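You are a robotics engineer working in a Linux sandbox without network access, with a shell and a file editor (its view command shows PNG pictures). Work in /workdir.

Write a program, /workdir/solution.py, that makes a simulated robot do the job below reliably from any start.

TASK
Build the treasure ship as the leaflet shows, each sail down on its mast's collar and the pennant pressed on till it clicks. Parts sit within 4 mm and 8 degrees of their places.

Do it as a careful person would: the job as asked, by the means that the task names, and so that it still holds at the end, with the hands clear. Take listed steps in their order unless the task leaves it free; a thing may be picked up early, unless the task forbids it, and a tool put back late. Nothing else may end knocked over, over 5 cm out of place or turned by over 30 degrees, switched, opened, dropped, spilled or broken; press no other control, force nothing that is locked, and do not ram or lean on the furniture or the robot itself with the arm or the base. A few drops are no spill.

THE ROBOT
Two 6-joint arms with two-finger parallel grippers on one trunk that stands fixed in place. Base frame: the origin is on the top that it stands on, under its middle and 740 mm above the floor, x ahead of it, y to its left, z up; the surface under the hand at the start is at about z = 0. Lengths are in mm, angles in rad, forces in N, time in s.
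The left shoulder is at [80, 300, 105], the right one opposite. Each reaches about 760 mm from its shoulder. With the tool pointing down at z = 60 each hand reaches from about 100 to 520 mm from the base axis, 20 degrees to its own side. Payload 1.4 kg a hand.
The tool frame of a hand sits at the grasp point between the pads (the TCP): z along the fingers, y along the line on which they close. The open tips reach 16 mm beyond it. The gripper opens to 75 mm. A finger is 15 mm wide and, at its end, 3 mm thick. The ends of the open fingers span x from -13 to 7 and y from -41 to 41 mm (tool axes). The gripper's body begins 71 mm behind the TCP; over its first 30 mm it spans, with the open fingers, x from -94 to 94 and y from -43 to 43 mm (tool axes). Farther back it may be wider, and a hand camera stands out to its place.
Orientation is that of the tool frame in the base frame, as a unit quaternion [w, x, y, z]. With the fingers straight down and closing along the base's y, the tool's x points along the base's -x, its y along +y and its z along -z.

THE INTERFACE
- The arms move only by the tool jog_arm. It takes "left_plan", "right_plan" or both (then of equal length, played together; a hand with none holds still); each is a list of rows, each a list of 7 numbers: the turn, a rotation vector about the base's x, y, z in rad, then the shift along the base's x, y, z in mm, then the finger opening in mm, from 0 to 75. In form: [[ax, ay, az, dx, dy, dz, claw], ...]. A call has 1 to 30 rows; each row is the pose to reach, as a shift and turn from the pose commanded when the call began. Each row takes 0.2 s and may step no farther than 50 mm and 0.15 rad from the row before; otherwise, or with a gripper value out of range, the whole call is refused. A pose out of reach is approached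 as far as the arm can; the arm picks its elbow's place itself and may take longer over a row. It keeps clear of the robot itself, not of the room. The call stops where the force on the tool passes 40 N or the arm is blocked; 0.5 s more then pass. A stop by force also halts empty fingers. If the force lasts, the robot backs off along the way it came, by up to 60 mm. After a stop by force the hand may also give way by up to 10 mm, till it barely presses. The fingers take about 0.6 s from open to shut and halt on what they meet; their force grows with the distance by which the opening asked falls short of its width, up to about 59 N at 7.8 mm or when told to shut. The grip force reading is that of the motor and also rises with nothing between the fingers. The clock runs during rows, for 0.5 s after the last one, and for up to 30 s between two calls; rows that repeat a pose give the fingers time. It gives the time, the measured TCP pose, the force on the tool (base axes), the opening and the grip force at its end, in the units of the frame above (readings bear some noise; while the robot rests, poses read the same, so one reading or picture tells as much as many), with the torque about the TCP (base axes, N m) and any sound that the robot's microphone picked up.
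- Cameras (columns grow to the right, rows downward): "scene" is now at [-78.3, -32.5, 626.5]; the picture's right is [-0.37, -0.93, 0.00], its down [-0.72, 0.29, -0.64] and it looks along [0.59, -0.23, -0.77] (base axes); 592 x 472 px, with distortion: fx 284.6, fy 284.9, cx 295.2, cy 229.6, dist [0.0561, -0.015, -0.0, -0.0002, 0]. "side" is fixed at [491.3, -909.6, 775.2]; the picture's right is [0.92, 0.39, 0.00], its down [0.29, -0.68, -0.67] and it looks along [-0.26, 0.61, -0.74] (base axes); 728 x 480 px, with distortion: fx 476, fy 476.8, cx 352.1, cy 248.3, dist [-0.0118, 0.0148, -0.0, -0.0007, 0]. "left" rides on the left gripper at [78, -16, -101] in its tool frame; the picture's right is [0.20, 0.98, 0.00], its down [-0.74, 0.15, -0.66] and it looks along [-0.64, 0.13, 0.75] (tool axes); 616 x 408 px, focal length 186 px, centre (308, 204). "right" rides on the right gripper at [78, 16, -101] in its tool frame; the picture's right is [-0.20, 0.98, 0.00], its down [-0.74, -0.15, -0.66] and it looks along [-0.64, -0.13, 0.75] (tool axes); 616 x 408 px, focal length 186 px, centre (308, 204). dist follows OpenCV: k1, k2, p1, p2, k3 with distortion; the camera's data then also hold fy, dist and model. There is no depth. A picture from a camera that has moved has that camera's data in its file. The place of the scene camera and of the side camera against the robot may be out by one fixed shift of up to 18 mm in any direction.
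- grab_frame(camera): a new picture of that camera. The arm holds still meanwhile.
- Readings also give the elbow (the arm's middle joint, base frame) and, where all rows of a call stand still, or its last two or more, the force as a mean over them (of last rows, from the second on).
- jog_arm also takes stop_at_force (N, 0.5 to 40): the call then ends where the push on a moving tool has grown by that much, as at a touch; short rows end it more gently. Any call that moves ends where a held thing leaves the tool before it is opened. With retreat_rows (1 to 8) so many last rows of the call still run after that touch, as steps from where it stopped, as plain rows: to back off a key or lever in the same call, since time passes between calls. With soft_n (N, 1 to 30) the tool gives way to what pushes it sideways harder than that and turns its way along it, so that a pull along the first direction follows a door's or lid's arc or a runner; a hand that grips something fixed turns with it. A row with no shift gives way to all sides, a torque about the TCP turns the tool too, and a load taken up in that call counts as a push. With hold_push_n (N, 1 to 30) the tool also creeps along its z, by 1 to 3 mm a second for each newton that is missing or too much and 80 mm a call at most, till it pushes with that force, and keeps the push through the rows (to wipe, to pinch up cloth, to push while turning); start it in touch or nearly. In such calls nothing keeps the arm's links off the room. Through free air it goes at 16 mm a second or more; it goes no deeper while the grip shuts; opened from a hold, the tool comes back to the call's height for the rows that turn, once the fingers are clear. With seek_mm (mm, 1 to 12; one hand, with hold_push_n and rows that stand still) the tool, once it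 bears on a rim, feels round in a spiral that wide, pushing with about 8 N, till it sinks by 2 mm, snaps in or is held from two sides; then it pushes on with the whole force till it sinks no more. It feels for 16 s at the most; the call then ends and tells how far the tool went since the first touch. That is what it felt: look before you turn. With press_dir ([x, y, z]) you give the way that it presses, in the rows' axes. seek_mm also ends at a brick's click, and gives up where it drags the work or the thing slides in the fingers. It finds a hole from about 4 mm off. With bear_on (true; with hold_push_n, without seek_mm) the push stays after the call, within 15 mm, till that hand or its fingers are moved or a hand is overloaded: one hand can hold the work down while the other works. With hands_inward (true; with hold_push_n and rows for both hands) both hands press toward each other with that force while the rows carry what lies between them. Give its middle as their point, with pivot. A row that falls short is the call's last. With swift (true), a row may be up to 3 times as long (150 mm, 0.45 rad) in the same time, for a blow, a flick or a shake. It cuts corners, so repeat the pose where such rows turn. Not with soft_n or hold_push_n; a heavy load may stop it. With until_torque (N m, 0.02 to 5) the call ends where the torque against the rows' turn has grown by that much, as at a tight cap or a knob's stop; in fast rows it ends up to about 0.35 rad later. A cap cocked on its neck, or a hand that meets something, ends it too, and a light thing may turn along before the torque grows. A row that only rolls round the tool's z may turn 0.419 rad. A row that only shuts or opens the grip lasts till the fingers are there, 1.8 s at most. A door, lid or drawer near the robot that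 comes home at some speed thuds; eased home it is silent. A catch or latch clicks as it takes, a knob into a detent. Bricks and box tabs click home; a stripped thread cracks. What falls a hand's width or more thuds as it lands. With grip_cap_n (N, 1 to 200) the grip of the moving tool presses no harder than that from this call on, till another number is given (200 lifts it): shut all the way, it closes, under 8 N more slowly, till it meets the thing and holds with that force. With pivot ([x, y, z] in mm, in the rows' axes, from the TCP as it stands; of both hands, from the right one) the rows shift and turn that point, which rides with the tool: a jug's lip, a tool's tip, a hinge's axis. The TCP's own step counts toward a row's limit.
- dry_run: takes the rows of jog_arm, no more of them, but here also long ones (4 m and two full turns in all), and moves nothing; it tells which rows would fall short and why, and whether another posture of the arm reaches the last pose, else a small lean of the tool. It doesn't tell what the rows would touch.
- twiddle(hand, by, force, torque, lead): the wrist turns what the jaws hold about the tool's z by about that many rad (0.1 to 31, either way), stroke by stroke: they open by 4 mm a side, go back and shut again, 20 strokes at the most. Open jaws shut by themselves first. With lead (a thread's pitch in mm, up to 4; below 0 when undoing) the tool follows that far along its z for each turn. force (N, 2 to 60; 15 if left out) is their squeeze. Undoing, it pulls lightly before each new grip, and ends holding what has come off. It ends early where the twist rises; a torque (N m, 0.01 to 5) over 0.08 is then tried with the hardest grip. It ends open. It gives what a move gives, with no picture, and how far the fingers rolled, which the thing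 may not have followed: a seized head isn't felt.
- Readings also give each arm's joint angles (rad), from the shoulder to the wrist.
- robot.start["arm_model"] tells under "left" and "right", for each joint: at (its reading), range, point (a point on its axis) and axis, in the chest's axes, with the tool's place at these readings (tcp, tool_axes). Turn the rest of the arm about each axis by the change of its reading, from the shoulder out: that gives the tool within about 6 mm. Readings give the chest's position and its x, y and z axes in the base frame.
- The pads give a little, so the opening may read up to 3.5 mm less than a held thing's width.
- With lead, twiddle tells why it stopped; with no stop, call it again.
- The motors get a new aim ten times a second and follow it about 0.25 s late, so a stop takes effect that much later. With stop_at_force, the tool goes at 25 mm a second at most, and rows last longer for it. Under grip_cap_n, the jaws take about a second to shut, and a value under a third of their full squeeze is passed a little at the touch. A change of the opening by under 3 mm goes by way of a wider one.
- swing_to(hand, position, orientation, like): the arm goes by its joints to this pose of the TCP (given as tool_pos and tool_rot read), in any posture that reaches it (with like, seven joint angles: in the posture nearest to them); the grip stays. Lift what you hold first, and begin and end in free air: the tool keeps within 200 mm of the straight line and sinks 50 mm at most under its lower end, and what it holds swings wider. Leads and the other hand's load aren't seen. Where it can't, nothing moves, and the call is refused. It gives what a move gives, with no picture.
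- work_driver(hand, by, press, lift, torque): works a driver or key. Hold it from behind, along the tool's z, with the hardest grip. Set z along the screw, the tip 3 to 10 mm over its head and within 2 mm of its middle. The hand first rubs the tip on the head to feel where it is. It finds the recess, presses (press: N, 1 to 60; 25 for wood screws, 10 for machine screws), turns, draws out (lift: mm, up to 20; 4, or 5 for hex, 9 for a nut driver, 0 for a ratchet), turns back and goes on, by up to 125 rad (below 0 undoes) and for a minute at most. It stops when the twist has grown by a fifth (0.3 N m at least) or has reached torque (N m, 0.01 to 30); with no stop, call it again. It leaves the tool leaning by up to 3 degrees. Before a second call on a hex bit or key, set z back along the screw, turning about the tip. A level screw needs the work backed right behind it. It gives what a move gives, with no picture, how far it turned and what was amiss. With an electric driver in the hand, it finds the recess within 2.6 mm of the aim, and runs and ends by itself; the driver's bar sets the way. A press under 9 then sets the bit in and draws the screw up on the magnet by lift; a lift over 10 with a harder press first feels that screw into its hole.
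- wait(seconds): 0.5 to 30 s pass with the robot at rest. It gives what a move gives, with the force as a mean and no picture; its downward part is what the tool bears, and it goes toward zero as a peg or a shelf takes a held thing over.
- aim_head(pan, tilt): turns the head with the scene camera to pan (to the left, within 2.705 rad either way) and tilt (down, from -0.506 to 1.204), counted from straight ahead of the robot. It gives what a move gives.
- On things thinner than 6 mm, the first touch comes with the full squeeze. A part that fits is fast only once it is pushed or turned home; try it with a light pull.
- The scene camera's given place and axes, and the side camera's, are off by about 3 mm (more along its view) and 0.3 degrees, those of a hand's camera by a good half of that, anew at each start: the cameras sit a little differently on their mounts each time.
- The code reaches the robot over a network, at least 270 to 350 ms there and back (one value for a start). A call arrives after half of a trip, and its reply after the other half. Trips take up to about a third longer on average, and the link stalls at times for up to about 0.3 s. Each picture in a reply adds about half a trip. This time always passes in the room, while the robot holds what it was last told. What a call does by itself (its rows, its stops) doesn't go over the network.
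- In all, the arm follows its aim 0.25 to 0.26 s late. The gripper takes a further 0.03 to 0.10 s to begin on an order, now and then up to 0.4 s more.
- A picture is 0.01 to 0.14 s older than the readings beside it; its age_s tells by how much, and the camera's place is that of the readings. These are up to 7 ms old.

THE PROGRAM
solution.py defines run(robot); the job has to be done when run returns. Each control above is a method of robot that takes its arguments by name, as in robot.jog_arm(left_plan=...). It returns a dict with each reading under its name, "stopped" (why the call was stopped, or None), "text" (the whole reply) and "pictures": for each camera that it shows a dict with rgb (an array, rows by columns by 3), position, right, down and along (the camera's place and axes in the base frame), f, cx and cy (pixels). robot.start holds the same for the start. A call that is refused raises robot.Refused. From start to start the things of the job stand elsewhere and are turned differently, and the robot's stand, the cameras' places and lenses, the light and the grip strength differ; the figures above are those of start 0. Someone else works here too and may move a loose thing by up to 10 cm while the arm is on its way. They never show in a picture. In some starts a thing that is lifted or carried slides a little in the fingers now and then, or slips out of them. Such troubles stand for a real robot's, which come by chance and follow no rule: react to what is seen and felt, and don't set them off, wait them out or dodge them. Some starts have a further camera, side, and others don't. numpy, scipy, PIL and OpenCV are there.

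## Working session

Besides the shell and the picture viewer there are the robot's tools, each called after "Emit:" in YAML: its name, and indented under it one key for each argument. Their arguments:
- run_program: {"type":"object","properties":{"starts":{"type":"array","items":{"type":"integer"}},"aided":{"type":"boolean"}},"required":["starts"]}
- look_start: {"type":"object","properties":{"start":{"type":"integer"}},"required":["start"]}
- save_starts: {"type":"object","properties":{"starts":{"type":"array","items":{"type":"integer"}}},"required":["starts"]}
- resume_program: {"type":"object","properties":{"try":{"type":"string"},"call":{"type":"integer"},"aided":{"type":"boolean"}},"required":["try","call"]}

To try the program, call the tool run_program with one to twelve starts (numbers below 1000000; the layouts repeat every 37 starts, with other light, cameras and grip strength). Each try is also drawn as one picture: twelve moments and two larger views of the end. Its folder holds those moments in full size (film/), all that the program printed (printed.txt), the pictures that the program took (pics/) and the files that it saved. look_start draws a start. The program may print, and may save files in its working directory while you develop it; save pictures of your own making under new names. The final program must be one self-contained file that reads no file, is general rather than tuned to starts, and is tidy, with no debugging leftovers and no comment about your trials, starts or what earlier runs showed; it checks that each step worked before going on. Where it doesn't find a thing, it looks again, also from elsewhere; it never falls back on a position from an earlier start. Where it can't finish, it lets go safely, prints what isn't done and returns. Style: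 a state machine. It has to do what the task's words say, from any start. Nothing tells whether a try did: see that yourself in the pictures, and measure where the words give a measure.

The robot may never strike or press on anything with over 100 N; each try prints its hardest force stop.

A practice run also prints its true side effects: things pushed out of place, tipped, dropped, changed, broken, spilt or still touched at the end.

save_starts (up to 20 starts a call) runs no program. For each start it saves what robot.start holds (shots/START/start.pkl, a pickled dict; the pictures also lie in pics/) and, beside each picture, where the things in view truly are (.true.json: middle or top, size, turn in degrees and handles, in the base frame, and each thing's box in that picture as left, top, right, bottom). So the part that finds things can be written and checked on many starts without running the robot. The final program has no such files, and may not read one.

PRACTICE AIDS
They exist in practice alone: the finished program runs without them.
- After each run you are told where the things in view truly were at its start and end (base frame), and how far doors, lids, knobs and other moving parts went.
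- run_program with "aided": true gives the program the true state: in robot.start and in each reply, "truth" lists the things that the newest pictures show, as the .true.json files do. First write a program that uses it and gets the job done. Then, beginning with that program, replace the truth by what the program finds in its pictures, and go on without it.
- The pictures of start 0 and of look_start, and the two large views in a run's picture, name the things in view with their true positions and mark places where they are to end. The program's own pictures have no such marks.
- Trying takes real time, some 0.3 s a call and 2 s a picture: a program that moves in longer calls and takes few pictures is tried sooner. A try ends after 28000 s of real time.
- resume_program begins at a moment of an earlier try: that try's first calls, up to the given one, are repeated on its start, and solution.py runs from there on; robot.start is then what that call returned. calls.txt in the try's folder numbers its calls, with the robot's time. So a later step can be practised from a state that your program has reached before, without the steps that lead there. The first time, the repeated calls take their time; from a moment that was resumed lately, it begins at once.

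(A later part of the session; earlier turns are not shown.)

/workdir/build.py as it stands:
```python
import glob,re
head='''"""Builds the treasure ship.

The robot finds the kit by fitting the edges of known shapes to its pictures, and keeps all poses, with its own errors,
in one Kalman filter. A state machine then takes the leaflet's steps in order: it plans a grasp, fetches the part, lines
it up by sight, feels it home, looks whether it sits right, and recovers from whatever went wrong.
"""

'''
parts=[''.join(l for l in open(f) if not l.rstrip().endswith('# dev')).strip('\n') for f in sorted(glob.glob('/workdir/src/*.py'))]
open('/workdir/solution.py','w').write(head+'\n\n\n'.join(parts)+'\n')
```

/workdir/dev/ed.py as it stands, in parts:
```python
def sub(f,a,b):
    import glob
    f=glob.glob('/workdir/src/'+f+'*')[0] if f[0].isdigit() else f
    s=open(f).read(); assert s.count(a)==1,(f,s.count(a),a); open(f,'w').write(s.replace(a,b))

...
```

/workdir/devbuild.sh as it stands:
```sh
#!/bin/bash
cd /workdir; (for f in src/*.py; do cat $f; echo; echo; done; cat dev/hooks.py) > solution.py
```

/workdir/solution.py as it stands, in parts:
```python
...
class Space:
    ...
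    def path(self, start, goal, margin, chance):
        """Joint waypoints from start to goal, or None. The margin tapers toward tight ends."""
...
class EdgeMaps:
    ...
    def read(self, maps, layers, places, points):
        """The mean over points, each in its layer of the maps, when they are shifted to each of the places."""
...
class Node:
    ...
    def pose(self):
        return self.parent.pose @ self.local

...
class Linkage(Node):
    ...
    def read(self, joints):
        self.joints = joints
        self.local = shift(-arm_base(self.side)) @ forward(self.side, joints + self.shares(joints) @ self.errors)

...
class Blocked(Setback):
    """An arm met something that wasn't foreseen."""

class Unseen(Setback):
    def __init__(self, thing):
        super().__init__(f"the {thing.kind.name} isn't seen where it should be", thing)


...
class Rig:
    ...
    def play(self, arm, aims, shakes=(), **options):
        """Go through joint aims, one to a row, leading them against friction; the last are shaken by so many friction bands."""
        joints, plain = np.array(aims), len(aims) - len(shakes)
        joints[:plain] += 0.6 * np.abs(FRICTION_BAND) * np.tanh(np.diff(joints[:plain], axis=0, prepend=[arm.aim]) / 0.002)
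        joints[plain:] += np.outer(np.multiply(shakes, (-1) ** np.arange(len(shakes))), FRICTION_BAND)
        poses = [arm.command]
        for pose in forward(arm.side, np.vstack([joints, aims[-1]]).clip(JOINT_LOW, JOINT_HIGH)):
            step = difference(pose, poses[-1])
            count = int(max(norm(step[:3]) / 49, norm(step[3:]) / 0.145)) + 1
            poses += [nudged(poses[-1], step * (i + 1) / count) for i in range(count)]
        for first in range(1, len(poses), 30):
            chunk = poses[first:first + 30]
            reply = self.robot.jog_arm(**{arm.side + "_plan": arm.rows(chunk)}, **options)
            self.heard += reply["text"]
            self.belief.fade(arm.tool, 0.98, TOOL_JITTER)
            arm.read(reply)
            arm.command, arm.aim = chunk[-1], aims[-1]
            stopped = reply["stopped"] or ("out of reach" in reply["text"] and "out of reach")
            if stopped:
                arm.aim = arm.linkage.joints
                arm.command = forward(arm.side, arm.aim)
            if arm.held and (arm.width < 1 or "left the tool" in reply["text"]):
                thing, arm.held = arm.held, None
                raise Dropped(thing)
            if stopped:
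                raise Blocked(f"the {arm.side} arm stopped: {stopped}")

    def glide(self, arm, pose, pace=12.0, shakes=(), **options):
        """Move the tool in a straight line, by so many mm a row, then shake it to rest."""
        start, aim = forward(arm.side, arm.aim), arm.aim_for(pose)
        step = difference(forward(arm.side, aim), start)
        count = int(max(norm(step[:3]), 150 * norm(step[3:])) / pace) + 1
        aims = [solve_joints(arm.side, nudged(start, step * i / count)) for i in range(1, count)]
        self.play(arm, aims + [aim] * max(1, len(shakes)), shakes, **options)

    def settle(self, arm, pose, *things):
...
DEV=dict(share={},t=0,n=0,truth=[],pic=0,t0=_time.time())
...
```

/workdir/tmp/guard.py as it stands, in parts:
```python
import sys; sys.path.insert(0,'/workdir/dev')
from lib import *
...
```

```bash
cd /workdir && grep -n -i "pinch" src/45_parts.py; cat tmp/stat.py | head -30; cat dev/ed.py; grep -h "===== move" runs/02[1-7]_*/log.txt | sed -E 's/.*move (.*) (left|right) w ([0-9.]+) .*/\1 \3/' | sort | uniq -c
```

```text
7:Pinch = namedtuple("Pinch", "point axis width cost")
11:    """A sort of thing: its shape, in how many turns about z it looks alike, where it can be pinched,
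16:    def __init__(self, name, shape, folds=1, pinches=(), vanes=()):
17:        self.name, self.shape, self.folds, self.pinches, self.vanes = name, shape, folds, pinches, vanes
40:def pinch_row(height, axis, width, cost, aside):
41:    """A pinch through the middle, and one to either side of it."""
42:    return [Pinch(height * Z + k * aside * np.cross(Z, axis), axis, width, cost + 1.5 * abs(k)) for k in (0, -1, 1)]
60:                [Pinch((0, 0, 22), Y, 20, 0), Pinch((0, 0, 16), Y, 20, 0)])
67:                pinch_row(19, Y, 40, 0, 7) + pinch_row(12, X, 28, 0, 10) + [Pinch((0, 0, 16), X, 28, 1.5)])
77:                pinch_row(16, X, 42, 0, 14) + pinch_row(16, Y, 52, 0.2, 11))
83:    return Kind("roof", Shape(solids), 2, pinch_row(11, X, 48, 0, 14) + pinch_row(11, Y, 56, 0.3, 12))
89:    pinches = [Pinch((x, 0, z), Y, 6, cost) for x, z, cost in ((-6, 46, 0), (-16, 46, 0.3), (1, 49, 0.4), (-26, 24, 1), (-25, 9, 1))]
91:                pinches + [Pinch((-7.35, 0, 47), X, 30.7, 1), Pinch((-25.1, 0, 8), X, 19.8, 2)])
100:    return Kind(name, shape, Kind.ROUND, [Pinch((0, 0, z), Y, diameter, abs(z - collar - 20) / 60) for z in heights])
113:    pinches = [Pinch((-u * aft, back - 1.45, v * height), Y, 3, 0) for u, v in ((0.5, 0.82), (0.72, 0.68), (0.78, 0.42), (0.5, 0.55))]
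114:    pinches += [Pinch((0, (back - ring / 2) / 2, upper + 5), Y, back + ring / 2, 0.5), Pinch((0, 0, 5), X, ring, 5)]
115:    pinches += [Pinch((0, 0, upper + 5), turn(2, a * DEG)[:3, 0], ring, 2.5 + abs(a) / 10) for a in (0, -15, 15)]
117:        pinches.append(Pinch(((fore - aft) / 2, back - 1.45, 0.42 * height), X, fore + aft, 4))
119:    return Kind(name, Shape(solids, marks), 1, pinches, vanes)
125:    pinches = [Pinch((0, 0, z), turn(2, a * DEG)[:3, 1], 16, abs(a) / 90 + cost) for a in range(-45, 46, 15) for z, cost in ((15, 0), (18.5, 2))]
126:    pinches += [Pinch((0, 0, 4), X, 16, 2), Pinch((-13, 0, 17), X, 42, 4)]
127:    return Kind("pennant", Shape([cap, flag], pitch=1.0), 1, pinches, [(-23, 0, 17)])
import sys,glob,re,collections
for f in sorted(glob.glob(f'/workdir/runs/{sys.argv[1]}_*/log.txt')):
    out=[];cur=None
    for l in open(f):
        w=l.split()
        if w[1]=='STATE':
            if cur: out.append('%s@%s:%d%s'%(cur[0],cur[3],cur[1],'*'*cur[2])) if cur[1] or cur[2] else None
            cur=[''.join(x[:4] for x in w[3:]),0,0,w[0].split('/')[0]] if w[2] in('fit','lay_down') else None
        elif cur and w[1]=='BLOCKED': cur[1]+=1
        elif cur and w[1]=='look' and '*' in l.split('|')[-1]: cur[2]+=1
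    print(f.split('start')[1][:-8],*out)
def sub(f,a,b):
    import glob
    f=glob.glob('/workdir/src/'+f+'*')[0] if f[0].isdigit() else f
    s=open(f).read(); assert s.count(a)==1,(f,s.count(a),a); open(f,'w').write(s.replace(a,b))

def cut(f,a,b,new):
    import glob;p=glob.glob(f'/workdir/src/{f}*')[0];s=open(p).read();i=s.index(a);j=s.index(b,i) if b else len(s);open(p,'w').write(s[:i]+new+s[j:])
      1 100/364 ===== move barrel left cost 4.8 w 20 at [-6.3  0.  29.9] [ 0.5  0.  -0.9] pitch [30, 30] from [535. 497.  -0.] LAST [308. -53.  30.] -24
      1 1002/2407 ===== move tall mast right cost 5.0 w 10 at [ -4.3   0.  163.7] [ 0.5  0.  -0.9] pitch [33, 30] from [ 345. -435.    0.] LAST [ 290. -223.   14.] 14
      1 1004/2414 ===== move tall mast right cost 5.1 w 10 at [ -4.3   0.  163.7] [ 0.5  0.  -0.9] pitch [36, 30] from [ 355. -466.   -2.] LAST [ 290. -223.   14.] 14
      1 1006/2419 ===== move tall mast right cost 5.0 w 10 at [ -4.3   0.  163.7] [ 0.5  0.  -0.9] pitch [31, 30] from [ 353. -448.   -2.] LAST [ 291. -222.   14.] 14
      1 1008/2297 ===== move pennant right cost 6.2 w 16 at [ 5.5 -3.1 22.9] [-0.4  0.3 -0.9] pitch [31, 29] from [111. -87.  -0.] LAST [347. -59. 205.] -97
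      1 101/688 ===== move barrel right cost 4.1 w 20 at [ 1.5  0.  32. ] [ 0.  0. -1.] pitch [0, 0] from [ 440. -102.    0.] LAST [ 316. -225.   30.] 155
      1 1012/2430 ===== move tall mast right cost 4.9 w 10 at [  4.3   0.  163.7] [-0.5  0.  -0.9] pitch [29, 30] from [ 338. -453.    3.] LAST [ 290. -222.   14.] -166
      1 102/327 ===== move chest left cost 4.7 w 40 at [-1.5  0.  29. ] [ 0.  0. -1.] pitch [2, 0] from [130. 489.  -0.] LAST [252.  52.  30.] -10
      1 1051/2506 ===== move short mast right cost 14.3 w 8 at [ -3.7   0.  118.4] [ 1.   0.  -0.3] pitch [47, 75] from [ 182. -585.   18.] to [ 209. -584.    8.] -90
      1 107/317 ===== move chest left cost 6.8 w 40 at [-6.3  0.  26.9] [ 0.5  0.  -0.9] pitch [30, 30] from [337. 201.   8.] LAST [ 308. -177.   30.] -21
      1 107/324 ===== move chest right cost 4.6 w 40 at [ 1.5  0.  29. ] [ 0.  0. -1.] pitch [0, 0] from [401. -86.  -0.] LAST [225. -50.  30.] -145
      1 109/318 ===== move chest left cost 5.1 w 40 at [-4.   0.  28.3] [ 0.3  0.  -1. ] pitch [14, 15] from [275. 435.   8.] LAST [333.  33.  30.] -58
      1 1095/2602 ===== move short mast right cost 11.4 w 8 at [ 13.3   0.  106.6] [-0.9  0.  -0.5] pitch [33, 60] from [ 212. -584.   21.] LAST [ 289. -296.   13.] -136
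      1 111/346 ===== move chest left cost 5.4 w 40 at [-1.5  0.  29. ] [ 0.  0. -1.] pitch [0, 0] from [181.  39.   0.] LAST [272.  83.  30.] -87
      1 112/329 ===== move barrel left cost 4.4 w 20 at [-1.5  0.  32. ] [ 0.  0. -1.] pitch [0, 0] from [ 88. 160.   0.] LAST [312. -42.  30.] -162
      1 112/334 ===== move chest left cost 5.1 w 40 at [-4.   0.  28.3] [ 0.3  0.  -1. ] pitch [15, 15] from [245. -60.   0.] LAST [355.  32.  30.] -85
      1 112/357 ===== move chest left cost 4.8 w 40 at [ 1.5  0.  29. ] [ 0.  0. -1.] pitch [0, 0] from [429. 158.  -0.] LAST [227.  53.  30.] 157
      1 1122/2658 ===== move small sail left cost 4.1 w 3.0 at [-37.4   9.   50.2] [ 0.7  0.  -0.7] pitch [45, 45] from [ 158. -233.   -0.] LAST [294. -96.  81.] -91
      1 113/321 ===== move chest right cost 5.2 w 40 at [-4.   0.  28.3] [ 0.3  0.  -1. ] pitch [15, 15] from [137. 166.  -0.] LAST [349. -88.  30.] -2
      1 113/413 ===== move barrel left cost 4.1 w 20 at [-1.5  0.  32. ] [ 0.  0. -1.] pitch [1, 0] from [ 99. 156.   0.] LAST [333.  92.  30.] 0
      1 1158/2742 ===== move small sail right cost 10.7 w 3.0 at [-29.8   9.   53.3] [ 0.  0. -1.] pitch [0, 0] from [  53. -475.    1.] to [ 259. -497.    8.] 30
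      1 116/354 ===== move chest left cost 5.1 w 40 at [-4.   0.  28.3] [ 0.3  0.  -1. ] pitch [15, 15] from [433. 472.   8.] LAST [301. 203.  30.] -98
      1 116/421 ===== move barrel left cost 4.3 w 20 at [-4.   0.  31.3] [ 0.3  0.  -1. ] pitch [15, 15] from [432. 398.  -0.] LAST [256. -74.  30.] -112
      1 118/303 ===== move cabin right cost 4.1 w 42 at [ 0.   1.5 26. ] [ 0.  0. -1.] pitch [2, 0] from [190. -23.   0.] LAST [ 357. -265.   40.] -2
      1 1184/2801 ===== move small sail right cost 5.1 w 3.0 at [-37.2   9.   51.3] [ 0.5  0.  -0.9] pitch [30, 30] from [ 261. -496.    8.] LAST [ 291. -296.   80.] -11
      1 119/324 ===== move chest right cost 5.0 w 40 at [-4.   0.  28.3] [ 0.3  0.  -1. ] pitch [16, 15] from [243. -45.  -0.] LAST [382. -66.  30.] 84
      1 120/376 ===== move chest right cost 5.0 w 40 at [-4.   0.  28.3] [ 0.3  0.  -1. ] pitch [15, 15] from [253.  95.  -0.] LAST [350. -30.  30.] 83
      1 121/341 ===== move chest left cost 6.5 w 40 at [-6.3  0.  26.9] [ 0.5  0.  -0.9] pitch [30, 30] from [297. 243.   8.] LAST [ 336. -112.   30.] -28
      1 122/367 ===== move chest right cost 5.7 w 40 at [-1.5  0.  29. ] [ 0.  0. -1.] pitch [1, 0] from [ 352. -125.   -0.] LAST [225. -51.  30.] 35
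      1 123/386 ===== move chest left cost 5.7 w 40 at [ 4.   0.  28.3] [-0.3  0.  -1. ] pitch [14, 15] from [460. 205.   0.] LAST [227.  53.  30.] 157
      1 123/412 ===== move chest left cost 5.3 w 40 at [-1.5  0.  29. ] [ 0.  0. -1.] pitch [0, 0] from [293. 101.   0.] LAST [294.   6.  30.] -3
      1 124/394 ===== move chest left cost 5.2 w 40 at [-4.   0.  28.3] [ 0.3  0.  -1. ] pitch [16, 15] from [220. 449.   8.] LAST [334.  40.  30.] -85
      1 124/395 ===== move chest left cost 11.4 w 40 at [-4.   0.  28.3] [ 0.3  0.  -1. ] pitch [15, 15] from [255. 126.   8.] to [200.  13.   8.] -30
      1 1247/2977 ===== move large sail right cost 12.1 w 3.0 at [-55.1  10.   71. ] [ 0.  0. -1.] pitch [0, 0] from [ 315. -435.    9.] to [ 259. -497.    8.] -60
      1 1259/3009 ===== move large sail right cost 7.7 w 3.0 at [-60.6  10.   41.9] [ 0.7  0.  -0.7] pitch [46, 44] from [ 259. -476.   11.] LAST [ 293. -222.   98.] 9
      1 126/377 ===== move cabin left cost 4.1 w 42 at [ 0.   1.5 26. ] [ 0.  0. -1.] pitch [0, 0] from [338. 200.  -0.] LAST [306.  42.  40.] -10
      1 126/749 ===== move barrel right cost 4.4 w 20 at [-4.   0.  31.3] [ 0.3  0.  -1. ] pitch [15, 15] from [316.  87.   8.] LAST [ 276. -218.   30.] -10
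      1 128/425 ===== move chest left cost 5.1 w 40 at [ 4.   0.  28.3] [-0.3  0.  -1. ] pitch [15, 15] from [245. 360.   8.] LAST [321.  17.  30.] 96
      1 1318/3142 ===== move pennant right cost 18.9 w 16 at [ 4.   0.  24.3] [-0.3  0.  -1. ] pitch [14, 15] from [ 336. -472.    8.] to [220.  36.   8.] -90
      1 132/496 ===== move barrel right cost 4.2 w 20 at [ 1.5  0.  32. ] [ 0.  0. -1.] pitch [0, 0] from [ 418. -117.   -0.] LAST [ 312. -236.   30.] -107
      1 1330/3196 ===== move pennant right cost 19.1 w 16 at [ 1.4  0.4 25. ] [ 0.  0. -1.] pitch [0, 0] from [ 281. -511.    8.] to [220.  36.   8.] -90
      1 135/396 ===== move cabin left cost 4.2 w 42 at [ 0.   1.5 26. ] [ 0.  0. -1.] pitch [1, 0] from [238. 484.   9.] LAST [268. 138.  40.] 93
      1 1357/3267 ===== move pennant right cost 11.6 w 16 at [ 9.1 -9.1 20.8] [-0.5  0.5 -0.7] pitch [45, 44] from [219.  41.   8.] LAST [ 295. -218.  204.] -91
      1 136/376 ===== move cabin right cost 4.3 w 42 at [ 0.   4.  25.3] [ 0.  -0.3 -1. ] pitch [15, 15] from [317.  74.   8.] LAST [ 256. -157.   40.] 159
      1 136/378 ===== move chest left cost 5.3 w 40 at [-4.   0.  28.3] [ 0.3  0.  -1. ] pitch [15, 15] from [236.   6.   0.] LAST [345.  20.  30.] -102
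      1 136/379 ===== move cabin left cost 4.3 w 42 at [ 0.   4.  25.3] [ 0.  -0.3 -1. ] pitch [15, 15] from [308. 422.   8.] LAST [351.  87.  40.] 95
      1 137/375 ===== move cabin left cost 9.4 w 42 at [ 0.  -7.7 23.9] [ 0.  -0.5 -0.9] pitch [32, 30] from [529. 510.   0.] LAST [363. -13.  40.] 122
      1 140/400 ===== move cabin left cost 4.1 w 42 at [ 0.   1.5 26. ] [ 0.  0. -1.] pitch [0, 0] from [253. 628.   9.] LAST [294. 148.  40.] 82
      1 140/466 ===== move chest left cost 4.6 w 40 at [-1.5  0.  29. ] [ 0.  0. -1.] pitch [0, 0] from [155. -10.   0.] LAST [313.  24.  30.] -90
      1 144/386 ===== move cabin right cost 4.3 w 42 at [ 0.   4.  25.3] [ 0.  -0.3 -1. ] pitch [14, 15] from [143. -42.   0.] LAST [404. -89.  40.] 178
      1 146/437 ===== move chest right cost 4.4 w 40 at [-1.5  0.  29. ] [ 0.  0. -1.] pitch [0, 0] from [200.  13.   8.] LAST [ 308. -190.   30.] 92
      1 146/483 ===== move chest left cost 5.3 w 40 at [-4.   0.  28.3] [ 0.3  0.  -1. ] pitch [15, 15] from [251. 265.   8.] LAST [ 311. -118.   30.] -22
      1 148/425 ===== move cabin left cost 5.7 w 52 at [ 1.1  0.  26. ] [-0.3  0.  -1. ] pitch [15, 15] from [134. 220.   0.] LAST [270. -20.  40.] 34
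      1 148/435 ===== move cabin left cost 4.0 w 42 at [ 0.   1.5 26. ] [ 0.  0. -1.] pitch [1, 0] from [253. 452.   8.] LAST [177.  75.  40.] -23
      1 148/445 ===== move cabin left cost 4.8 w 42 at [ 0.   4.  25.3] [ 0.  -0.3 -1. ] pitch [12, 15] from [227. 120.   0.] LAST [329.  95.  40.] 95
      1 149/386 ===== move cabin right cost 4.3 w 42 at [ 0.   4.  25.3] [ 0.  -0.3 -1. ] pitch [13, 15] from [160.  64.   0.] LAST [387. -12.  40.] 84
      1 149/396 ===== move cabin left cost 9.6 w 52 at [17.3  0.  23.9] [-0.5  0.  -0.9] pitch [30, 30] from [360. 383.   0.] LAST [ 385. -137.   40.] 152
      1 151/425 ===== move roof left cost 5.1 w 48 at [ 0.   1.5 21. ] [ 0.  0. -1.] pitch [1, 1] from [217. 200.   0.] LAST [306.  43.  60.] -10
      1 151/467 ===== move cabin left cost 4.3 w 42 at [ 0.  -4.  25.3] [ 0.   0.3 -1. ] pitch [14, 15] from [241. 212.   9.] LAST [348.   4.  40.] 177
      1 152/444 ===== move cabin left cost 24.0 w 42 at [ 0.  22.1 10. ] [ 0.  -0.7  0.7] pitch [45, 45] from [174.  30.  26.] to [147.  56.  26.] -30
      1 152/474 ===== move cabin left cost 4.6 w 42 at [ 0.   4.  25.3] [ 0.  -0.3 -1. ] pitch [15, 15] from [449.   4.  -0.] LAST [316.  72.  40.] 96
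      1 153/376 ===== move roof right cost 5.4 w 48 at [ 0.   1.1 21. ] [ 0.  -0.3 -1. ] pitch [15, 15] from [ 144. -138.    0.] LAST [ 357. -265.   60.] 179
      1 157/550 ===== move barrel right cost 5.1 w 20 at [-6.3  0.  29.9] [ 0.5  0.  -0.9] pitch [30, 30] from [257. 179.   8.] LAST [ 272. -235.   30.] -17
      1 158/406 ===== move barrel left cost 10.7 w 20 at [-9.9  0.  31.5] [ 0.5  0.  -0.9] pitch [30, 30] from [ 64. 176.   0.] LAST [191. -17.  30.] -132
      1 160/427 ===== move cabin left cost 4.2 w 42 at [ 0.   4.  25.3] [ 0.  -0.3 -1. ] pitch [15, 15] from [220.  85.   0.] LAST [356.  74.  40.] 78
      1 161/428 ===== move roof left cost 5.2 w 48 at [ 0.   4.  20.3] [ 0.  -0.3 -1. ] pitch [15, 15] from [158. 136.  -0.] LAST [351.  86.  61.] 95
      1 161/448 ===== move roof left cost 5.0 w 48 at [ 0.   1.5 21. ] [ 0.  0. -1.] pitch [5, 0] from [318. 307.  10.] LAST [269. 138.  61.] 93
      1 162/431 ===== move roof right cost 5.3 w 48 at [ 0.   1.5 21. ] [ 0.  0. -1.] pitch [0, 1] from [97. 41. -0.] LAST [ 257. -156.   61.] 159
      1 167/519 ===== move cabin left cost 4.3 w 42 at [ 0.   4.  25.3] [ 0.  -0.3 -1. ] pitch [15, 15] from [193. 142.   0.] LAST [313. -31.  40.] 90
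      1 168/436 ===== move roof left cost 7.9 w 56 at [-6.3  0.  18.9] [ 0.5  0.  -0.9] pitch [30, 30] from [548. 212.   0.] LAST [404. -89.  61.] -2
      1 169/449 ===== move roof left cost 7.4 w 56 at [-3.7  0.  20.4] [ 0.5  0.  -0.9] pitch [30, 30] from [ 76. 439.   0.] LAST [294. 148.  61.] -98
      1 174/540 ===== move cabin right cost 5.2 w 52 at [ 6.3  0.  23.9] [-0.5  0.  -0.9] pitch [30, 30] from [287. 155.   8.] LAST [ 362. -139.   40.] 158
      1 175/437 ===== move roof left cost 11.4 w 56 at [-3.3  0.  24.3] [ 0.5  0.  -0.9] pitch [23, 30] from [489. 226.   3.] LAST [387. -12.  61.] -96
      1 175/456 ===== move roof right cost 5.5 w 48 at [ 0.  -4.  20.3] [ 0.   0.3 -1. ] pitch [15, 15] from [161. 122.   0.] LAST [362. -14.  61.] -58
      1 175/492 ===== move roof left cost 5.1 w 48 at [ 0.   1.5 21. ] [ 0.  0. -1.] pitch [0, 0] from [398. 358.   8.] LAST [177.  75.  61.] -24
      1 176/478 ===== move roof right cost 5.3 w 48 at [ 0.   4.  20.3] [ 0.  -0.3 -1. ] pitch [15, 15] from [183. 114.   0.] LAST [272. -20.  61.] -145
      1 176/499 ===== move cabin left cost 5.5 w 52 at [ 6.3  0.  23.9] [-0.5  0.  -0.9] pitch [30, 30] from [526.  91.   0.] LAST [ 306. -135.   40.] 92
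      1 176/500 ===== move roof left cost 5.9 w 48 at [ 0.   4.  20.3] [ 0.  -0.3 -1. ] pitch [15, 15] from [539. 348.  -0.] LAST [329.  95.  61.] 95
< truncated lines 119-336 >
... at [-1.5  0.  25. ] [ 0.  0. -1.] pitch [0, 0] from [ 341. -436.    0.] to [151.  46.   0.] -30
      1 518/1266 ===== move large sail right cost 6.7 w 20.45 at [ 4.4  1.2 66.9] [-0.7  0.  -0.7] pitch [45, 45] from [ 252. -451.    8.] LAST [ 268. -263.  100.] 178
      1 525/1307 ===== move pennant right cost 24.4 w 42 at [-13.   -1.1  27. ] [ 0.   0.3 -1. ] pitch [15, 15] from [ 128. -218.    0.] to [113.  34.   0.] -120
      1 527/1294 ===== move pennant right cost 18.6 w 16 at [ 1.5  0.  25. ] [ 0.  0. -1.] pitch [0, 0] from [ 300. -562.    8.] to [207.   2.   8.] -60
      1 530/1294 ===== move pennant left cost 6.2 w 16 at [ 8.1  0.  21. ] [-0.7  0.  -0.7] pitch [45, 44] from [115.  17.   0.] LAST [307. -97. 205.] 153
      1 535/1254 ===== move pennant right cost 5.4 w 16 at [ 6.3  0.  22.9] [-0.5  0.  -0.9] pitch [30, 29] from [ 305. -208.    8.] LAST [227.   7. 206.] -117
      1 536/1261 ===== move pennant right cost 24.5 w 16 at [ 4.3 -2.5 31.7] [ 0.  0. -1.] pitch [1, 0] from [ 482. -419.   -1.] to [220.   8.   0.] -90
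      1 538/1360 ===== move pennant left cost 6.5 w 16 at [-8.1  0.  21. ] [ 0.7  0.  -0.7] pitch [45, 46] from [152.  48.   0.] LAST [337.  10. 205.] -85
      1 539/1302 ===== move pennant left cost 13.0 w 16 at [ 1.5  0.  25. ] [ 0.  0. -1.] pitch [1, 0] from [131. -63.   0.] to [131. -60.   0.] 30
      1 55/194 ===== move barrel left cost 4.1 w 20 at [ 4.   0.  31.3] [-0.3  0.  -1. ] pitch [15, 15] from [333. 116.   8.] LAST [ 281. -105.   30.] 118
      1 55/197 ===== move barrel left cost 4.1 w 20 at [ 1.5  0.  32. ] [ 0.  0. -1.] pitch [0, 0] from [322. 224.  -0.] LAST [280.  80.  30.] 47
      1 55/207 ===== move barrel right cost 4.3 w 20 at [ 4.   0.  31.3] [-0.3  0.  -1. ] pitch [15, 15] from [381.   6.  -0.] LAST [ 180. -105.   30.] -145
      1 552/1362 ===== move pennant right cost 7.9 w 16 at [ 5.5  3.1 22.9] [-0.4 -0.3 -0.9] pitch [30, 29] from [114.  33.   0.] LAST [199. -66. 205.] -146
      1 552/1366 ===== move pennant right cost 11.7 w 16 at [ 9.1 -9.1 20.8] [-0.5  0.5 -0.7] pitch [45, 45] from [209.   2.   8.] LAST [ 311. -232.  205.] -88
      1 556/1349 ===== move pennant right cost 6.3 w 16 at [ 8.1  0.  21. ] [-0.7  0.  -0.7] pitch [45, 44] from [ 194. -648.   -0.] LAST [ 270. -264.  206.] 178
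      1 557/1452 ===== move pennant left cost 13.4 w 16 at [-3.9  1.  24.3] [ 0.2 -0.1 -1. ] pitch [15, 15] from [425.  71.  -0.] to [269. 540.   0.] 150
      1 559/1278 ===== move roof left cost 5.5 w 48 at [ 0.  -4.  20.3] [ 0.   0.3 -1. ] pitch [15, 20] from [201.  47.   0.] LAST [357.  25.  62.] -97
      1 56/208 ===== move barrel right cost 4.1 w 20 at [ 1.5  0.  32. ] [ 0.  0. -1.] pitch [0, 0] from [224.  -8.   0.] LAST [382. -34.  30.] -40
      1 562/1328 ===== move pennant right cost 6.4 w 16 at [ 7.9 -2.1 21. ] [-0.7  0.2 -0.7] pitch [45, 44] from [220.   9.   0.] LAST [380. -96. 205.] -96
      1 562/1455 ===== move pennant right cost 7.1 w 16 at [ 7.   4.1 21. ] [-0.6 -0.4 -0.7] pitch [45, 44] from [ 339. -518.   -0.] LAST [ 283. -108.  205.] 158
      1 568/1148 ===== move small sail right cost 5.9 w 3.0 at [-34.5   9.   35.3] [ 0.5  0.  -0.9] pitch [30, 30] from [ 165. -290.    0.] LAST [339. -65.  82.] -9
      1 57/240 ===== move barrel left cost 4.3 w 20 at [-4.   0.  31.3] [ 0.3  0.  -1. ] pitch [15, 15] from [313. 253.   8.] LAST [360. -26.  30.] -55
      1 570/1820 ===== move large sail right cost 14.7 w 3.0 at [-42.7  10.   94. ] [ 0.7  0.  -0.7] pitch [44, 45] from [ 292. -496.   -0.] LAST [ 302. -189.  100.] 20
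      1 571/1356 ===== move pennant left cost 13.0 w 16 at [ 1.5  0.  25. ] [ 0.  0. -1.] pitch [1, 0] from [132. -63.   0.] to [131. -60.   0.] 30
      1 58/207 ===== move barrel right cost 4.0 w 20 at [-1.5  0.  32. ] [ 0.  0. -1.] pitch [1, 0] from [288. -43.  -0.] LAST [ 379. -181.   30.] 114
      1 58/236 ===== move barrel left cost 4.3 w 20 at [-1.5  0.  32. ] [ 0.  0. -1.] pitch [0, 0] from [157. 175.  -0.] LAST [296.  16.  30.] 48
      1 580/1513 ===== move pennant left cost 5.9 w 16 at [ 5.5  3.1 22.9] [-0.4 -0.3 -0.9] pitch [30, 29] from [267. 541.   0.] LAST [311.  51. 205.] 90
      1 582/1857 ===== move large sail right cost 5.5 w 3.0 at [-56.3  10.   67.9] [ 0.7  0.  -0.7] pitch [44, 45] from [ 293. -436.   -0.] LAST [ 302. -189.  100.] 20
      1 598/1538 ===== move barrel left cost 8.3 w 20 at [-1.1  0.  32. ] [ 0.3  0.  -1. ] pitch [22, 15] from [257. -75.  32.] LAST [256. -74.  30.] -127
      1 60/221 ===== move barrel left cost 4.2 w 20 at [ 4.   0.  31.3] [-0.3  0.  -1. ] pitch [15, 15] from [235. 332.   8.] LAST [351. -51.  30.] 123
      1 603/1410 ===== move pennant left cost 13.0 w 16 at [ 1.5  0.  25. ] [ 0.  0. -1.] pitch [0, 0] from [131. -64.   0.] to [131. -60.   0.] 30
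      1 61/238 ===== move barrel left cost 3.9 w 20 at [ 1.5  0.  32. ] [ 0.  0. -1.] pitch [0, 0] from [384. 214.  -0.] LAST [297.  44.  30.] -129
      1 622/1272 ===== move large sail right cost 9.5 w 3.0 at [-39.2  10.   85. ] [ 0.  0. -1.] pitch [0, 0] from [ 343. -276.    8.] to [ 344. -276.    8.] -60
      1 634/1982 ===== move pennant right cost 6.7 w 16 at [ 9.1 -2.4 18.7] [-0.8  0.2 -0.5] pitch [31, 59] from [ 501. -562.    4.] LAST [ 302. -186.  205.] -100
      1 635/1464 ===== move pennant left cost 13.0 w 16 at [ 1.5  0.  25. ] [ 0.  0. -1.] pitch [1, 0] from [132. -62.   0.] to [131. -60.   0.] 30
      1 64/256 ===== move barrel right cost 4.5 w 20 at [ 1.5  0.  32. ] [ 0.  0. -1.] pitch [0, 0] from [265. -90.  -0.] LAST [359. -24.  30.] -44
      1 642/1629 ===== move barrel right cost 30.7 w 20 at [ 8.9  0.  32.9] [-0.9  0.  -0.5] pitch [53, 31] from [ 243. -112.   28.] to [ 215. -587.   10.] -90
      1 65/245 ===== move barrel left cost 4.0 w 20 at [ 1.5  0.  32. ] [ 0.  0. -1.] pitch [0, 0] from [456. 335.   0.] LAST [292. 272.  30.] -173
      1 654/1340 ===== move large sail left cost 3.8 w 3.0 at [-56.3  10.   67.9] [ 0.7  0.  -0.7] pitch [45, 45] from [ 343. -276.    8.] LAST [339.  10. 100.] -69
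      1 656/1486 ===== move rudder left cost 4.6 w 6.0 at [-10.    0.   55.3] [ 0.3  0.  -1. ] pitch [14, 15] from [396. 321.   8.] LAST [364.  83.   6.] -97
      1 664/1695 ===== move barrel right cost 10.8 w 20 at [ 9.4  0.  25.7] [-0.9  0.  -0.5] pitch [30, 60] from [ 217. -592.   10.] LAST [ 242. -112.   30.] -97
      1 667/1519 ===== move pennant left cost 13.0 w 16 at [ 1.5  0.  25. ] [ 0.  0. -1.] pitch [0, 0] from [132. -61.   0.] to [131. -60.   0.] 30
      1 67/274 ===== move barrel left cost 4.0 w 20 at [-1.5  0.  32. ] [ 0.  0. -1.] pitch [0, 0] from [305. 265.   8.] LAST [227. -35.  30.] 33
      1 68/254 ===== move barrel left cost 5.1 w 20 at [-6.3  0.  29.9] [ 0.5  0.  -0.9] pitch [29, 30] from [353. 382.   8.] LAST [ 363. -100.   30.] -51
      1 68/260 ===== move barrel right cost 4.2 w 20 at [ 1.5  0.  32. ] [ 0.  0. -1.] pitch [0, 0] from [ 422. -113.    0.] LAST [ 331. -257.   30.] -73
      1 68/277 ===== move barrel left cost 4.3 w 20 at [-4.   0.  31.3] [ 0.3  0.  -1. ] pitch [16, 15] from [390. 316.   8.] LAST [360. -26.  30.] -55
      1 686/1688 ===== move rudder left cost 4.9 w 6.0 at [-14.1   0.   52. ] [ 0.7  0.  -0.7] pitch [6, 44] from [375. 309. -10.] LAST [296. -68.   6.] -91
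      1 688/1556 ===== move short mast right cost 3.7 w 8 at [  4.3   0.  104.3] [-0.5  0.  -0.9] pitch [30, 30] from [ 408. -404.    8.] LAST [361.  62.  16.] -127
      1 688/1744 ===== move barrel right cost 13.4 w 20 at [-9.4  0.  25.7] [ 0.9  0.  -0.5] pitch [31, 60] from [ 216. -584.   10.] LAST [ 242. -112.   30.] 83
      1 69/206 ===== move barrel right cost 4.1 w 20 at [-1.5  0.  32. ] [ 0.  0. -1.] pitch [1, 0] from [341.  33.   8.] LAST [ 235. -241.   30.] 88
      1 699/1573 ===== move pennant left cost 13.0 w 16 at [ 1.5  0.  25. ] [ 0.  0. -1.] pitch [1, 0] from [132. -62.   0.] to [131. -60.   0.] 30
      1 704/1461 ===== move pennant right cost 13.9 w 16 at [-1.5  0.  25. ] [ 0.  0. -1.] pitch [1, 0] from [ 249. -241.    8.] to [151.  58.   0.] -30
      1 71/230 ===== move barrel right cost 4.1 w 20 at [ 1.5  0.  32. ] [ 0.  0. -1.] pitch [0, 0] from [286.  43.   0.] LAST [266. -98.  30.] -43
      1 710/1789 ===== move barrel right cost 15.9 w 20 at [-9.4  0.  25.7] [ 0.9  0.  -0.5] pitch [31, 60] from [ 216. -587.   10.] LAST [ 242. -112.   30.] 83
      1 718/1625 ===== move tall mast right cost 4.8 w 10 at [  4.3   0.  163.7] [-0.5  0.  -0.9] pitch [29, 30] from [ 408. -336.    8.] LAST [347. -64.  16.] -141
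      1 72/294 ===== move barrel left cost 4.2 w 20 at [-1.5  0.  32. ] [ 0.  0. -1.] pitch [0, 0] from [200. 122.   0.] LAST [225. -10.  30.] 27
      1 729/1531 ===== move pennant left cost 6.4 w 16 at [-8.1  0.  21. ] [ 0.7  0.  -0.7] pitch [45, 47] from [156.  63.   0.] LAST [339.  16. 205.] -89
      1 731/1626 ===== move pennant left cost 13.0 w 16 at [ 1.5  0.  25. ] [ 0.  0. -1.] pitch [1, 0] from [132. -62.   0.] to [131. -60.   0.] 30
      1 732/1834 ===== move barrel right cost 16.4 w 20 at [-12.    0.   28.6] [ 0.7  0.  -0.7] pitch [45, 45] from [ 217. -589.   10.] LAST [ 242. -112.   30.] 98
      1 745/1682 ===== move short mast right cost 3.7 w 8 at [-4.4  0.  85.9] [ 0.7  0.  -0.7] pitch [45, 45] from [ 409. -266.    8.] LAST [ 338. -138.   16.] 38
      1 75/272 ===== move barrel left cost 4.3 w 20 at [ 1.5  0.  32. ] [ 0.  0. -1.] pitch [0, 0] from [429. 420.   8.] LAST [189.  84.  30.] -145
      1 756/1890 ===== move barrel right cost 16.1 w 20 at [-12.    0.   28.6] [ 0.7  0.  -0.7] pitch [45, 45] from [ 209. -602.   10.] LAST [ 242. -112.   30.] 98
      1 76/307 ===== move barrel left cost 4.6 w 20 at [-4.   0.  31.3] [ 0.3  0.  -1. ] pitch [15, 15] from [437. 342.   8.] LAST [348. -49.  30.] -54
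      1 763/1681 ===== move pennant left cost 13.0 w 16 at [ 1.5  0.  25. ] [ 0.  0. -1.] pitch [0, 0] from [131. -62.   0.] to [131. -60.   0.] 30
      1 778/1935 ===== move barrel right cost 18.7 w 20 at [12.   0.  28.6] [-0.7  0.  -0.7] pitch [45, 45] from [ 210. -605.   10.] LAST [ 242. -112.   30.] -82
      1 786/1768 ===== move small sail right cost 5.9 w 3.0 at [-27.3   9.   60.5] [ 0.7  0.  -0.7] pitch [45, 44] from [201. -67.   0.] LAST [362.  62.  82.] 3
      1 795/1735 ===== move pennant left cost 13.0 w 16 at [ 1.5  0.  25. ] [ 0.  0. -1.] pitch [1, 0] from [131. -62.   0.] to [131. -60.   0.] 30
      1 80/240 ===== move barrel left cost 4.8 w 20 at [ 6.3  0.  29.9] [-0.5  0.  -0.9] pitch [30, 30] from [255. 244.   8.] LAST [ 355. -132.   30.] 159
      1 800/1980 ===== move barrel right cost 21.1 w 20 at [-12.    0.   28.6] [ 0.7  0.  -0.7] pitch [45, 45] from [ 211. -602.   10.] LAST [ 242. -112.   30.] 98
      1 82/265 ===== move barrel right cost 4.1 w 20 at [-1.5  0.  32. ] [ 0.  0. -1.] pitch [1, 0] from [241. -53.   0.] LAST [ 365. -219.   30.] -81
      1 82/284 ===== move barrel left cost 4.4 w 20 at [-1.5  0.  32. ] [ 0.  0. -1.] pitch [0, 0] from [426. 411.  -0.] LAST [256.  14.  30.] -147
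      1 821/1979 ===== move short mast right cost 4.3 w 8 at [ -3.9   0.  122.7] [ 0.3  0.  -1. ] pitch [16, 16] from [ 367. -494.    0.] LAST [295. -97.  16.] 44
      1 827/1788 ===== move pennant left cost 13.0 w 16 at [ 1.5  0.  25. ] [ 0.  0. -1.] pitch [0, 0] from [130. -62.   0.] to [131. -60.   0.] 30
      1 83/265 ===== move barrel left cost 4.6 w 20 at [-4.   0.  31.3] [ 0.3  0.  -1. ] pitch [16, 15] from [473. 333.  -0.] LAST [314. 102.  30.] 32
      1 83/275 ===== move barrel left cost 4.4 w 20 at [-4.   0.  31.3] [ 0.3  0.  -1. ] pitch [16, 15] from [236. 431.   8.] LAST [342. -38.  30.] -10
      1 83/278 ===== move barrel left cost 4.7 w 20 at [-4.   0.  31.3] [ 0.3  0.  -1. ] pitch [15, 15] from [342. 321.   8.] LAST [158. -72.  30.] -55
      1 83/340 ===== move barrel left cost 3.8 w 20 at [-1.5  0.  32. ] [ 0.  0. -1.] pitch [0, 0] from [343. 258.   8.] LAST [293.  92.  30.] -120
      1 835/1891 ===== move small sail right cost 5.9 w 3.0 at [-37.2   9.   51.3] [ 0.5  0.  -0.9] pitch [30, 31] from [ 286. -501.   -0.] LAST [ 337. -138.   82.] -17
      1 85/263 ===== move barrel left cost 4.3 w 20 at [-4.   0.  31.3] [ 0.3  0.  -1. ] pitch [15, 15] from [247. 207.   8.] LAST [282. -66.  30.] -92
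      1 85/299 ===== move barrel left cost 4.4 w 20 at [-4.   0.  31.3] [ 0.3  0.  -1. ] pitch [15, 15] from [517. 495.  -0.] LAST [282.   8.  30.] -113
      1 87/352 ===== move barrel left cost 4.2 w 20 at [-4.   0.  31.3] [ 0.3  0.  -1. ] pitch [15, 15] from [425.  15.   0.] LAST [ 241. -111.   30.] -67
      1 889/2014 ===== move large sail right cost 9.7 w 3.0 at [-55.1  10.   71. ] [ 0.  0. -1.] pitch [0, 0] from [ 329. -325.    8.] to [ 248. -294.    8.] -60
      1 917/2074 ===== move large sail left cost 4.0 w 3.0 at [-56.3  10.   67.9] [ 0.7  0.  -0.7] pitch [45, 45] from [ 249. -293.    8.] LAST [347. -64. 100.] -77
      1 92/307 ===== move barrel left cost 4.4 w 20 at [-1.5  0.  32. ] [ 0.  0. -1.] pitch [0, 0] from [176. 258.   0.] LAST [331. 267.  30.] -8
      1 93/320 ===== move barrel right cost 5.0 w 20 at [-6.3  0.  29.9] [ 0.5  0.  -0.9] pitch [30, 30] from [259. 183.   8.] LAST [ 291. -259.   30.] 47
      1 94/255 ===== move chest right cost 4.9 w 40 at [-1.5  0.  29. ] [ 0.  0. -1.] pitch [1, 0] from [96. 55.  0.] LAST [ 302. -263.   30.] -2
      1 95/283 ===== move barrel left cost 4.3 w 20 at [-4.   0.  31.3] [ 0.3  0.  -1. ] pitch [15, 15] from [414.  38.   0.] LAST [285. -62.  30.] -103
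      1 95/323 ===== move barrel left cost 5.3 w 20 at [ 6.3  0.  29.9] [-0.5  0.  -0.9] pitch [30, 30] from [580. 236.   0.] LAST [323. -95.  30.] 143
      1 96/336 ===== move barrel left cost 4.5 w 20 at [-4.   0.  31.3] [ 0.3  0.  -1. ] pitch [15, 15] from [430. 175.   0.] LAST [320. -29.  30.] 5
      1 962/2311 ===== move short mast right cost 4.8 w 8 at [ -4.3   0.  121.7] [ 0.5  0.  -0.9] pitch [30, 30] from [ 313. -366.    0.] LAST [294. -97.  15.] 44
      1 97/297 ===== move barrel left cost 4.7 w 20 at [-1.5  0.  32. ] [ 0.  0. -1.] pitch [1, 0] from [140. 203.  -0.] LAST [312. -42.  30.] -162
      1 97/358 ===== move barrel left cost 4.7 w 20 at [-4.   0.  31.3] [ 0.3  0.  -1. ] pitch [15, 15] from [458.  19.  -0.] LAST [227.  29.  30.] -92
      1 972/2338 ===== move short mast right cost 5.6 w 8 at [  0.1   0.  125.1] [ 0.7  0.  -0.7] pitch [43, 46] from [ 309. -386.    6.] LAST [294. -97.  15.] 104
      1 985/2242 ===== move pennant right cost 20.2 w 16 at [-1.1  0.3 28.5] [ 0.2 -0.1 -1. ] pitch [8, 15] from [ 185. -307.    1.] to [113. -86.   0.] -120
     24 barrel 20
      9 cabin 42
      5 cabin 52
     15 chest 40
      2 large sail 20.45
     16 large sail 3.0
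     19 pennant 16
      5 pennant 42
     12 roof 48
      2 roof 56
      2 rudder 30.7
     12 rudder 6.0
     24 short mast 8
      2 small sail 16.0
      6 small sail 18.45
     20 small sail 3.0
      1 small sail 58.7
     12 tall mast 10
```

```bash
cd /workdir && cat > tmp/e.py <<'EOF'
import sys; sys.path.insert(0,'/workdir/dev')
from ed import *
sub('70','''class Unseen(Setback):''','''class Balked(Blocked):
    """The robot itself kept an arm from a pose."""


class Unseen(Setback):''')
sub('70','''            stopped = reply["stopped"] or ("out of reach" in reply["text"] and "out of reach")
            if stopped:
''','''            balked = "out of reach" in reply["text"]
            if balked or reply["stopped"]:
''')
sub('70','''            if stopped:
                raise Blocked(f"the {arm.side} arm stopped: {stopped}")
''','''            if reply["stopped"]:
                raise Blocked(f"the {arm.side} arm stopped: {reply['stopped']}")
            if balked:
                raise Balked(f"the {arm.side} arm fell short")
''')
sub('70','''then shake it to rest."""''','''then shake it to rest as hard as there is room for."""''')
sub('70','''        self.play(arm, aims + [aim] * max(1, len(shakes)), shakes, **options)
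''','''        try:
            self.play(arm, aims + [aim] * max(1, len(shakes)), shakes)
        except Balked:
            if not len(shakes):
                raise
            self.glide(arm, pose, pace, shakes[4:])
''')
sub('70','def glide(self, arm, pose, pace=12.0, shakes=(), **options):','def glide(self, arm, pose, pace=12.0, shakes=()):')
sub('45','X, fore + aft, 4))','X, fore + aft, 9))')
EOF
grep -n "glide(.*=" src/*.py | cut -c1-160; python tmp/e.py; python build.py; cp solution.py tmp/tidy.py; python - <<'EOF'
import ast,re,collections
s=open('/workdir/tmp/tidy.py').read()
t=ast.parse(s)
print(len(s.splitlines()), max(map(len,s.splitlines())))
print(re.findall(r'\bnote\(|DEV|dev_|Spy|truth\b|open\(|pickle',s))
# unused names
names=collections.Counter(re.findall(r'[A-Za-z_][A-Za-z_0-9]*',re.sub(r'""".*?"""','',s,flags=re.S)))
defs=set()
for n in ast.walk(t):
    if isinstance(n,(ast.FunctionDef,ast.ClassDef)): defs.add(n.name)
    elif isinstance(n,ast.Name) and isinstance(n.ctx,ast.Store): defs.add(n.id)
    elif isinstance(n,ast.Attribute) and isinstance(n.ctx,ast.Store): defs.add(n.attr)
    elif isinstance(n,ast.alias): defs.add(n.asname or n.name)
print([d for d in defs if names[d]<2 and not d.startswith('__')])
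for f in ast.walk(t):
    if isinstance(f,ast.FunctionDef):
        st={n.id for n in ast.walk(f) if isinstance(n,ast.Name) and isinstance(n.ctx,ast.Store)}|{a.arg for a in f.args.args}
        ld={n.id for n in ast.walk(f) if isinstance(n,ast.Name) and isinstance(n.ctx,ast.Load)}
        u=st-ld-{'_','self'}
        if u: print(f.name,u)
import builtins
alln={n.id for n in ast.walk(t) if isinstance(n,ast.Name) and isinstance(n.ctx,ast.Load)}
args={a.arg for a in ast.walk(t) if isinstance(a,ast.arg)}|{h.name for h in ast.walk(t) if isinstance(h,ast.ExceptHandler)}
print(alln-defs-args-set(dir(builtins)))
EOF
./devbuild.sh; python -c "
for l in [4,26,27,31,32,33,35,1,2,3,5,6,8,10,11,13,14,15,16,18,21,28,29,30,34,36]: print(l,[l+37*k for k in (4,5,6,7,8)],end='; ')"
```

```text
src/70_rig.py:213:    def glide(self, arm, pose, pace=12.0, shakes=(), **options):
2628 152
['truth', 'open(', 'open(']
[]
effects {'point'}
set()
4 [152, 189, 226, 263, 300]; 26 [174, 211, 248, 285, 322]; 27 [175, 212, 249, 286, 323]; 31 [179, 216, 253, 290, 327]; 32 [180, 217, 254, 291, 328]; 33 [181, 218, 255, 292, 329]; 35 [183, 220, 257, 294, 331]; 1 [149, 186, 223, 260, 297]; 2 [150, 187, 224, 261, 298]; 3 [151, 188, 225, 262, 299]; 5 [153, 190, 227, 264, 301]; 6 [154, 191, 228, 265, 302]; 8 [156, 193, 230, 267, 304]; 10 [158, 195, 232, 269, 306]; 11 [159, 196, 233, 270, 307]; 13 [161, 198, 235, 272, 309]; 14 [162, 199, 236, 273, 310]; 15 [163, 200, 237, 274, 311]; 16 [164, 201, 238, 275, 312]; 18 [166, 203, 240, 277, 314]; 21 [169, 206, 243, 280, 317]; 28 [176, 213, 250, 287, 324]; 29 [177, 214, 251, 288, 325]; 30 [178, 215, 252, 289, 326]; 34 [182, 219, 256, 293, 330]; 36 [184, 221, 258, 295, 332]; 
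```

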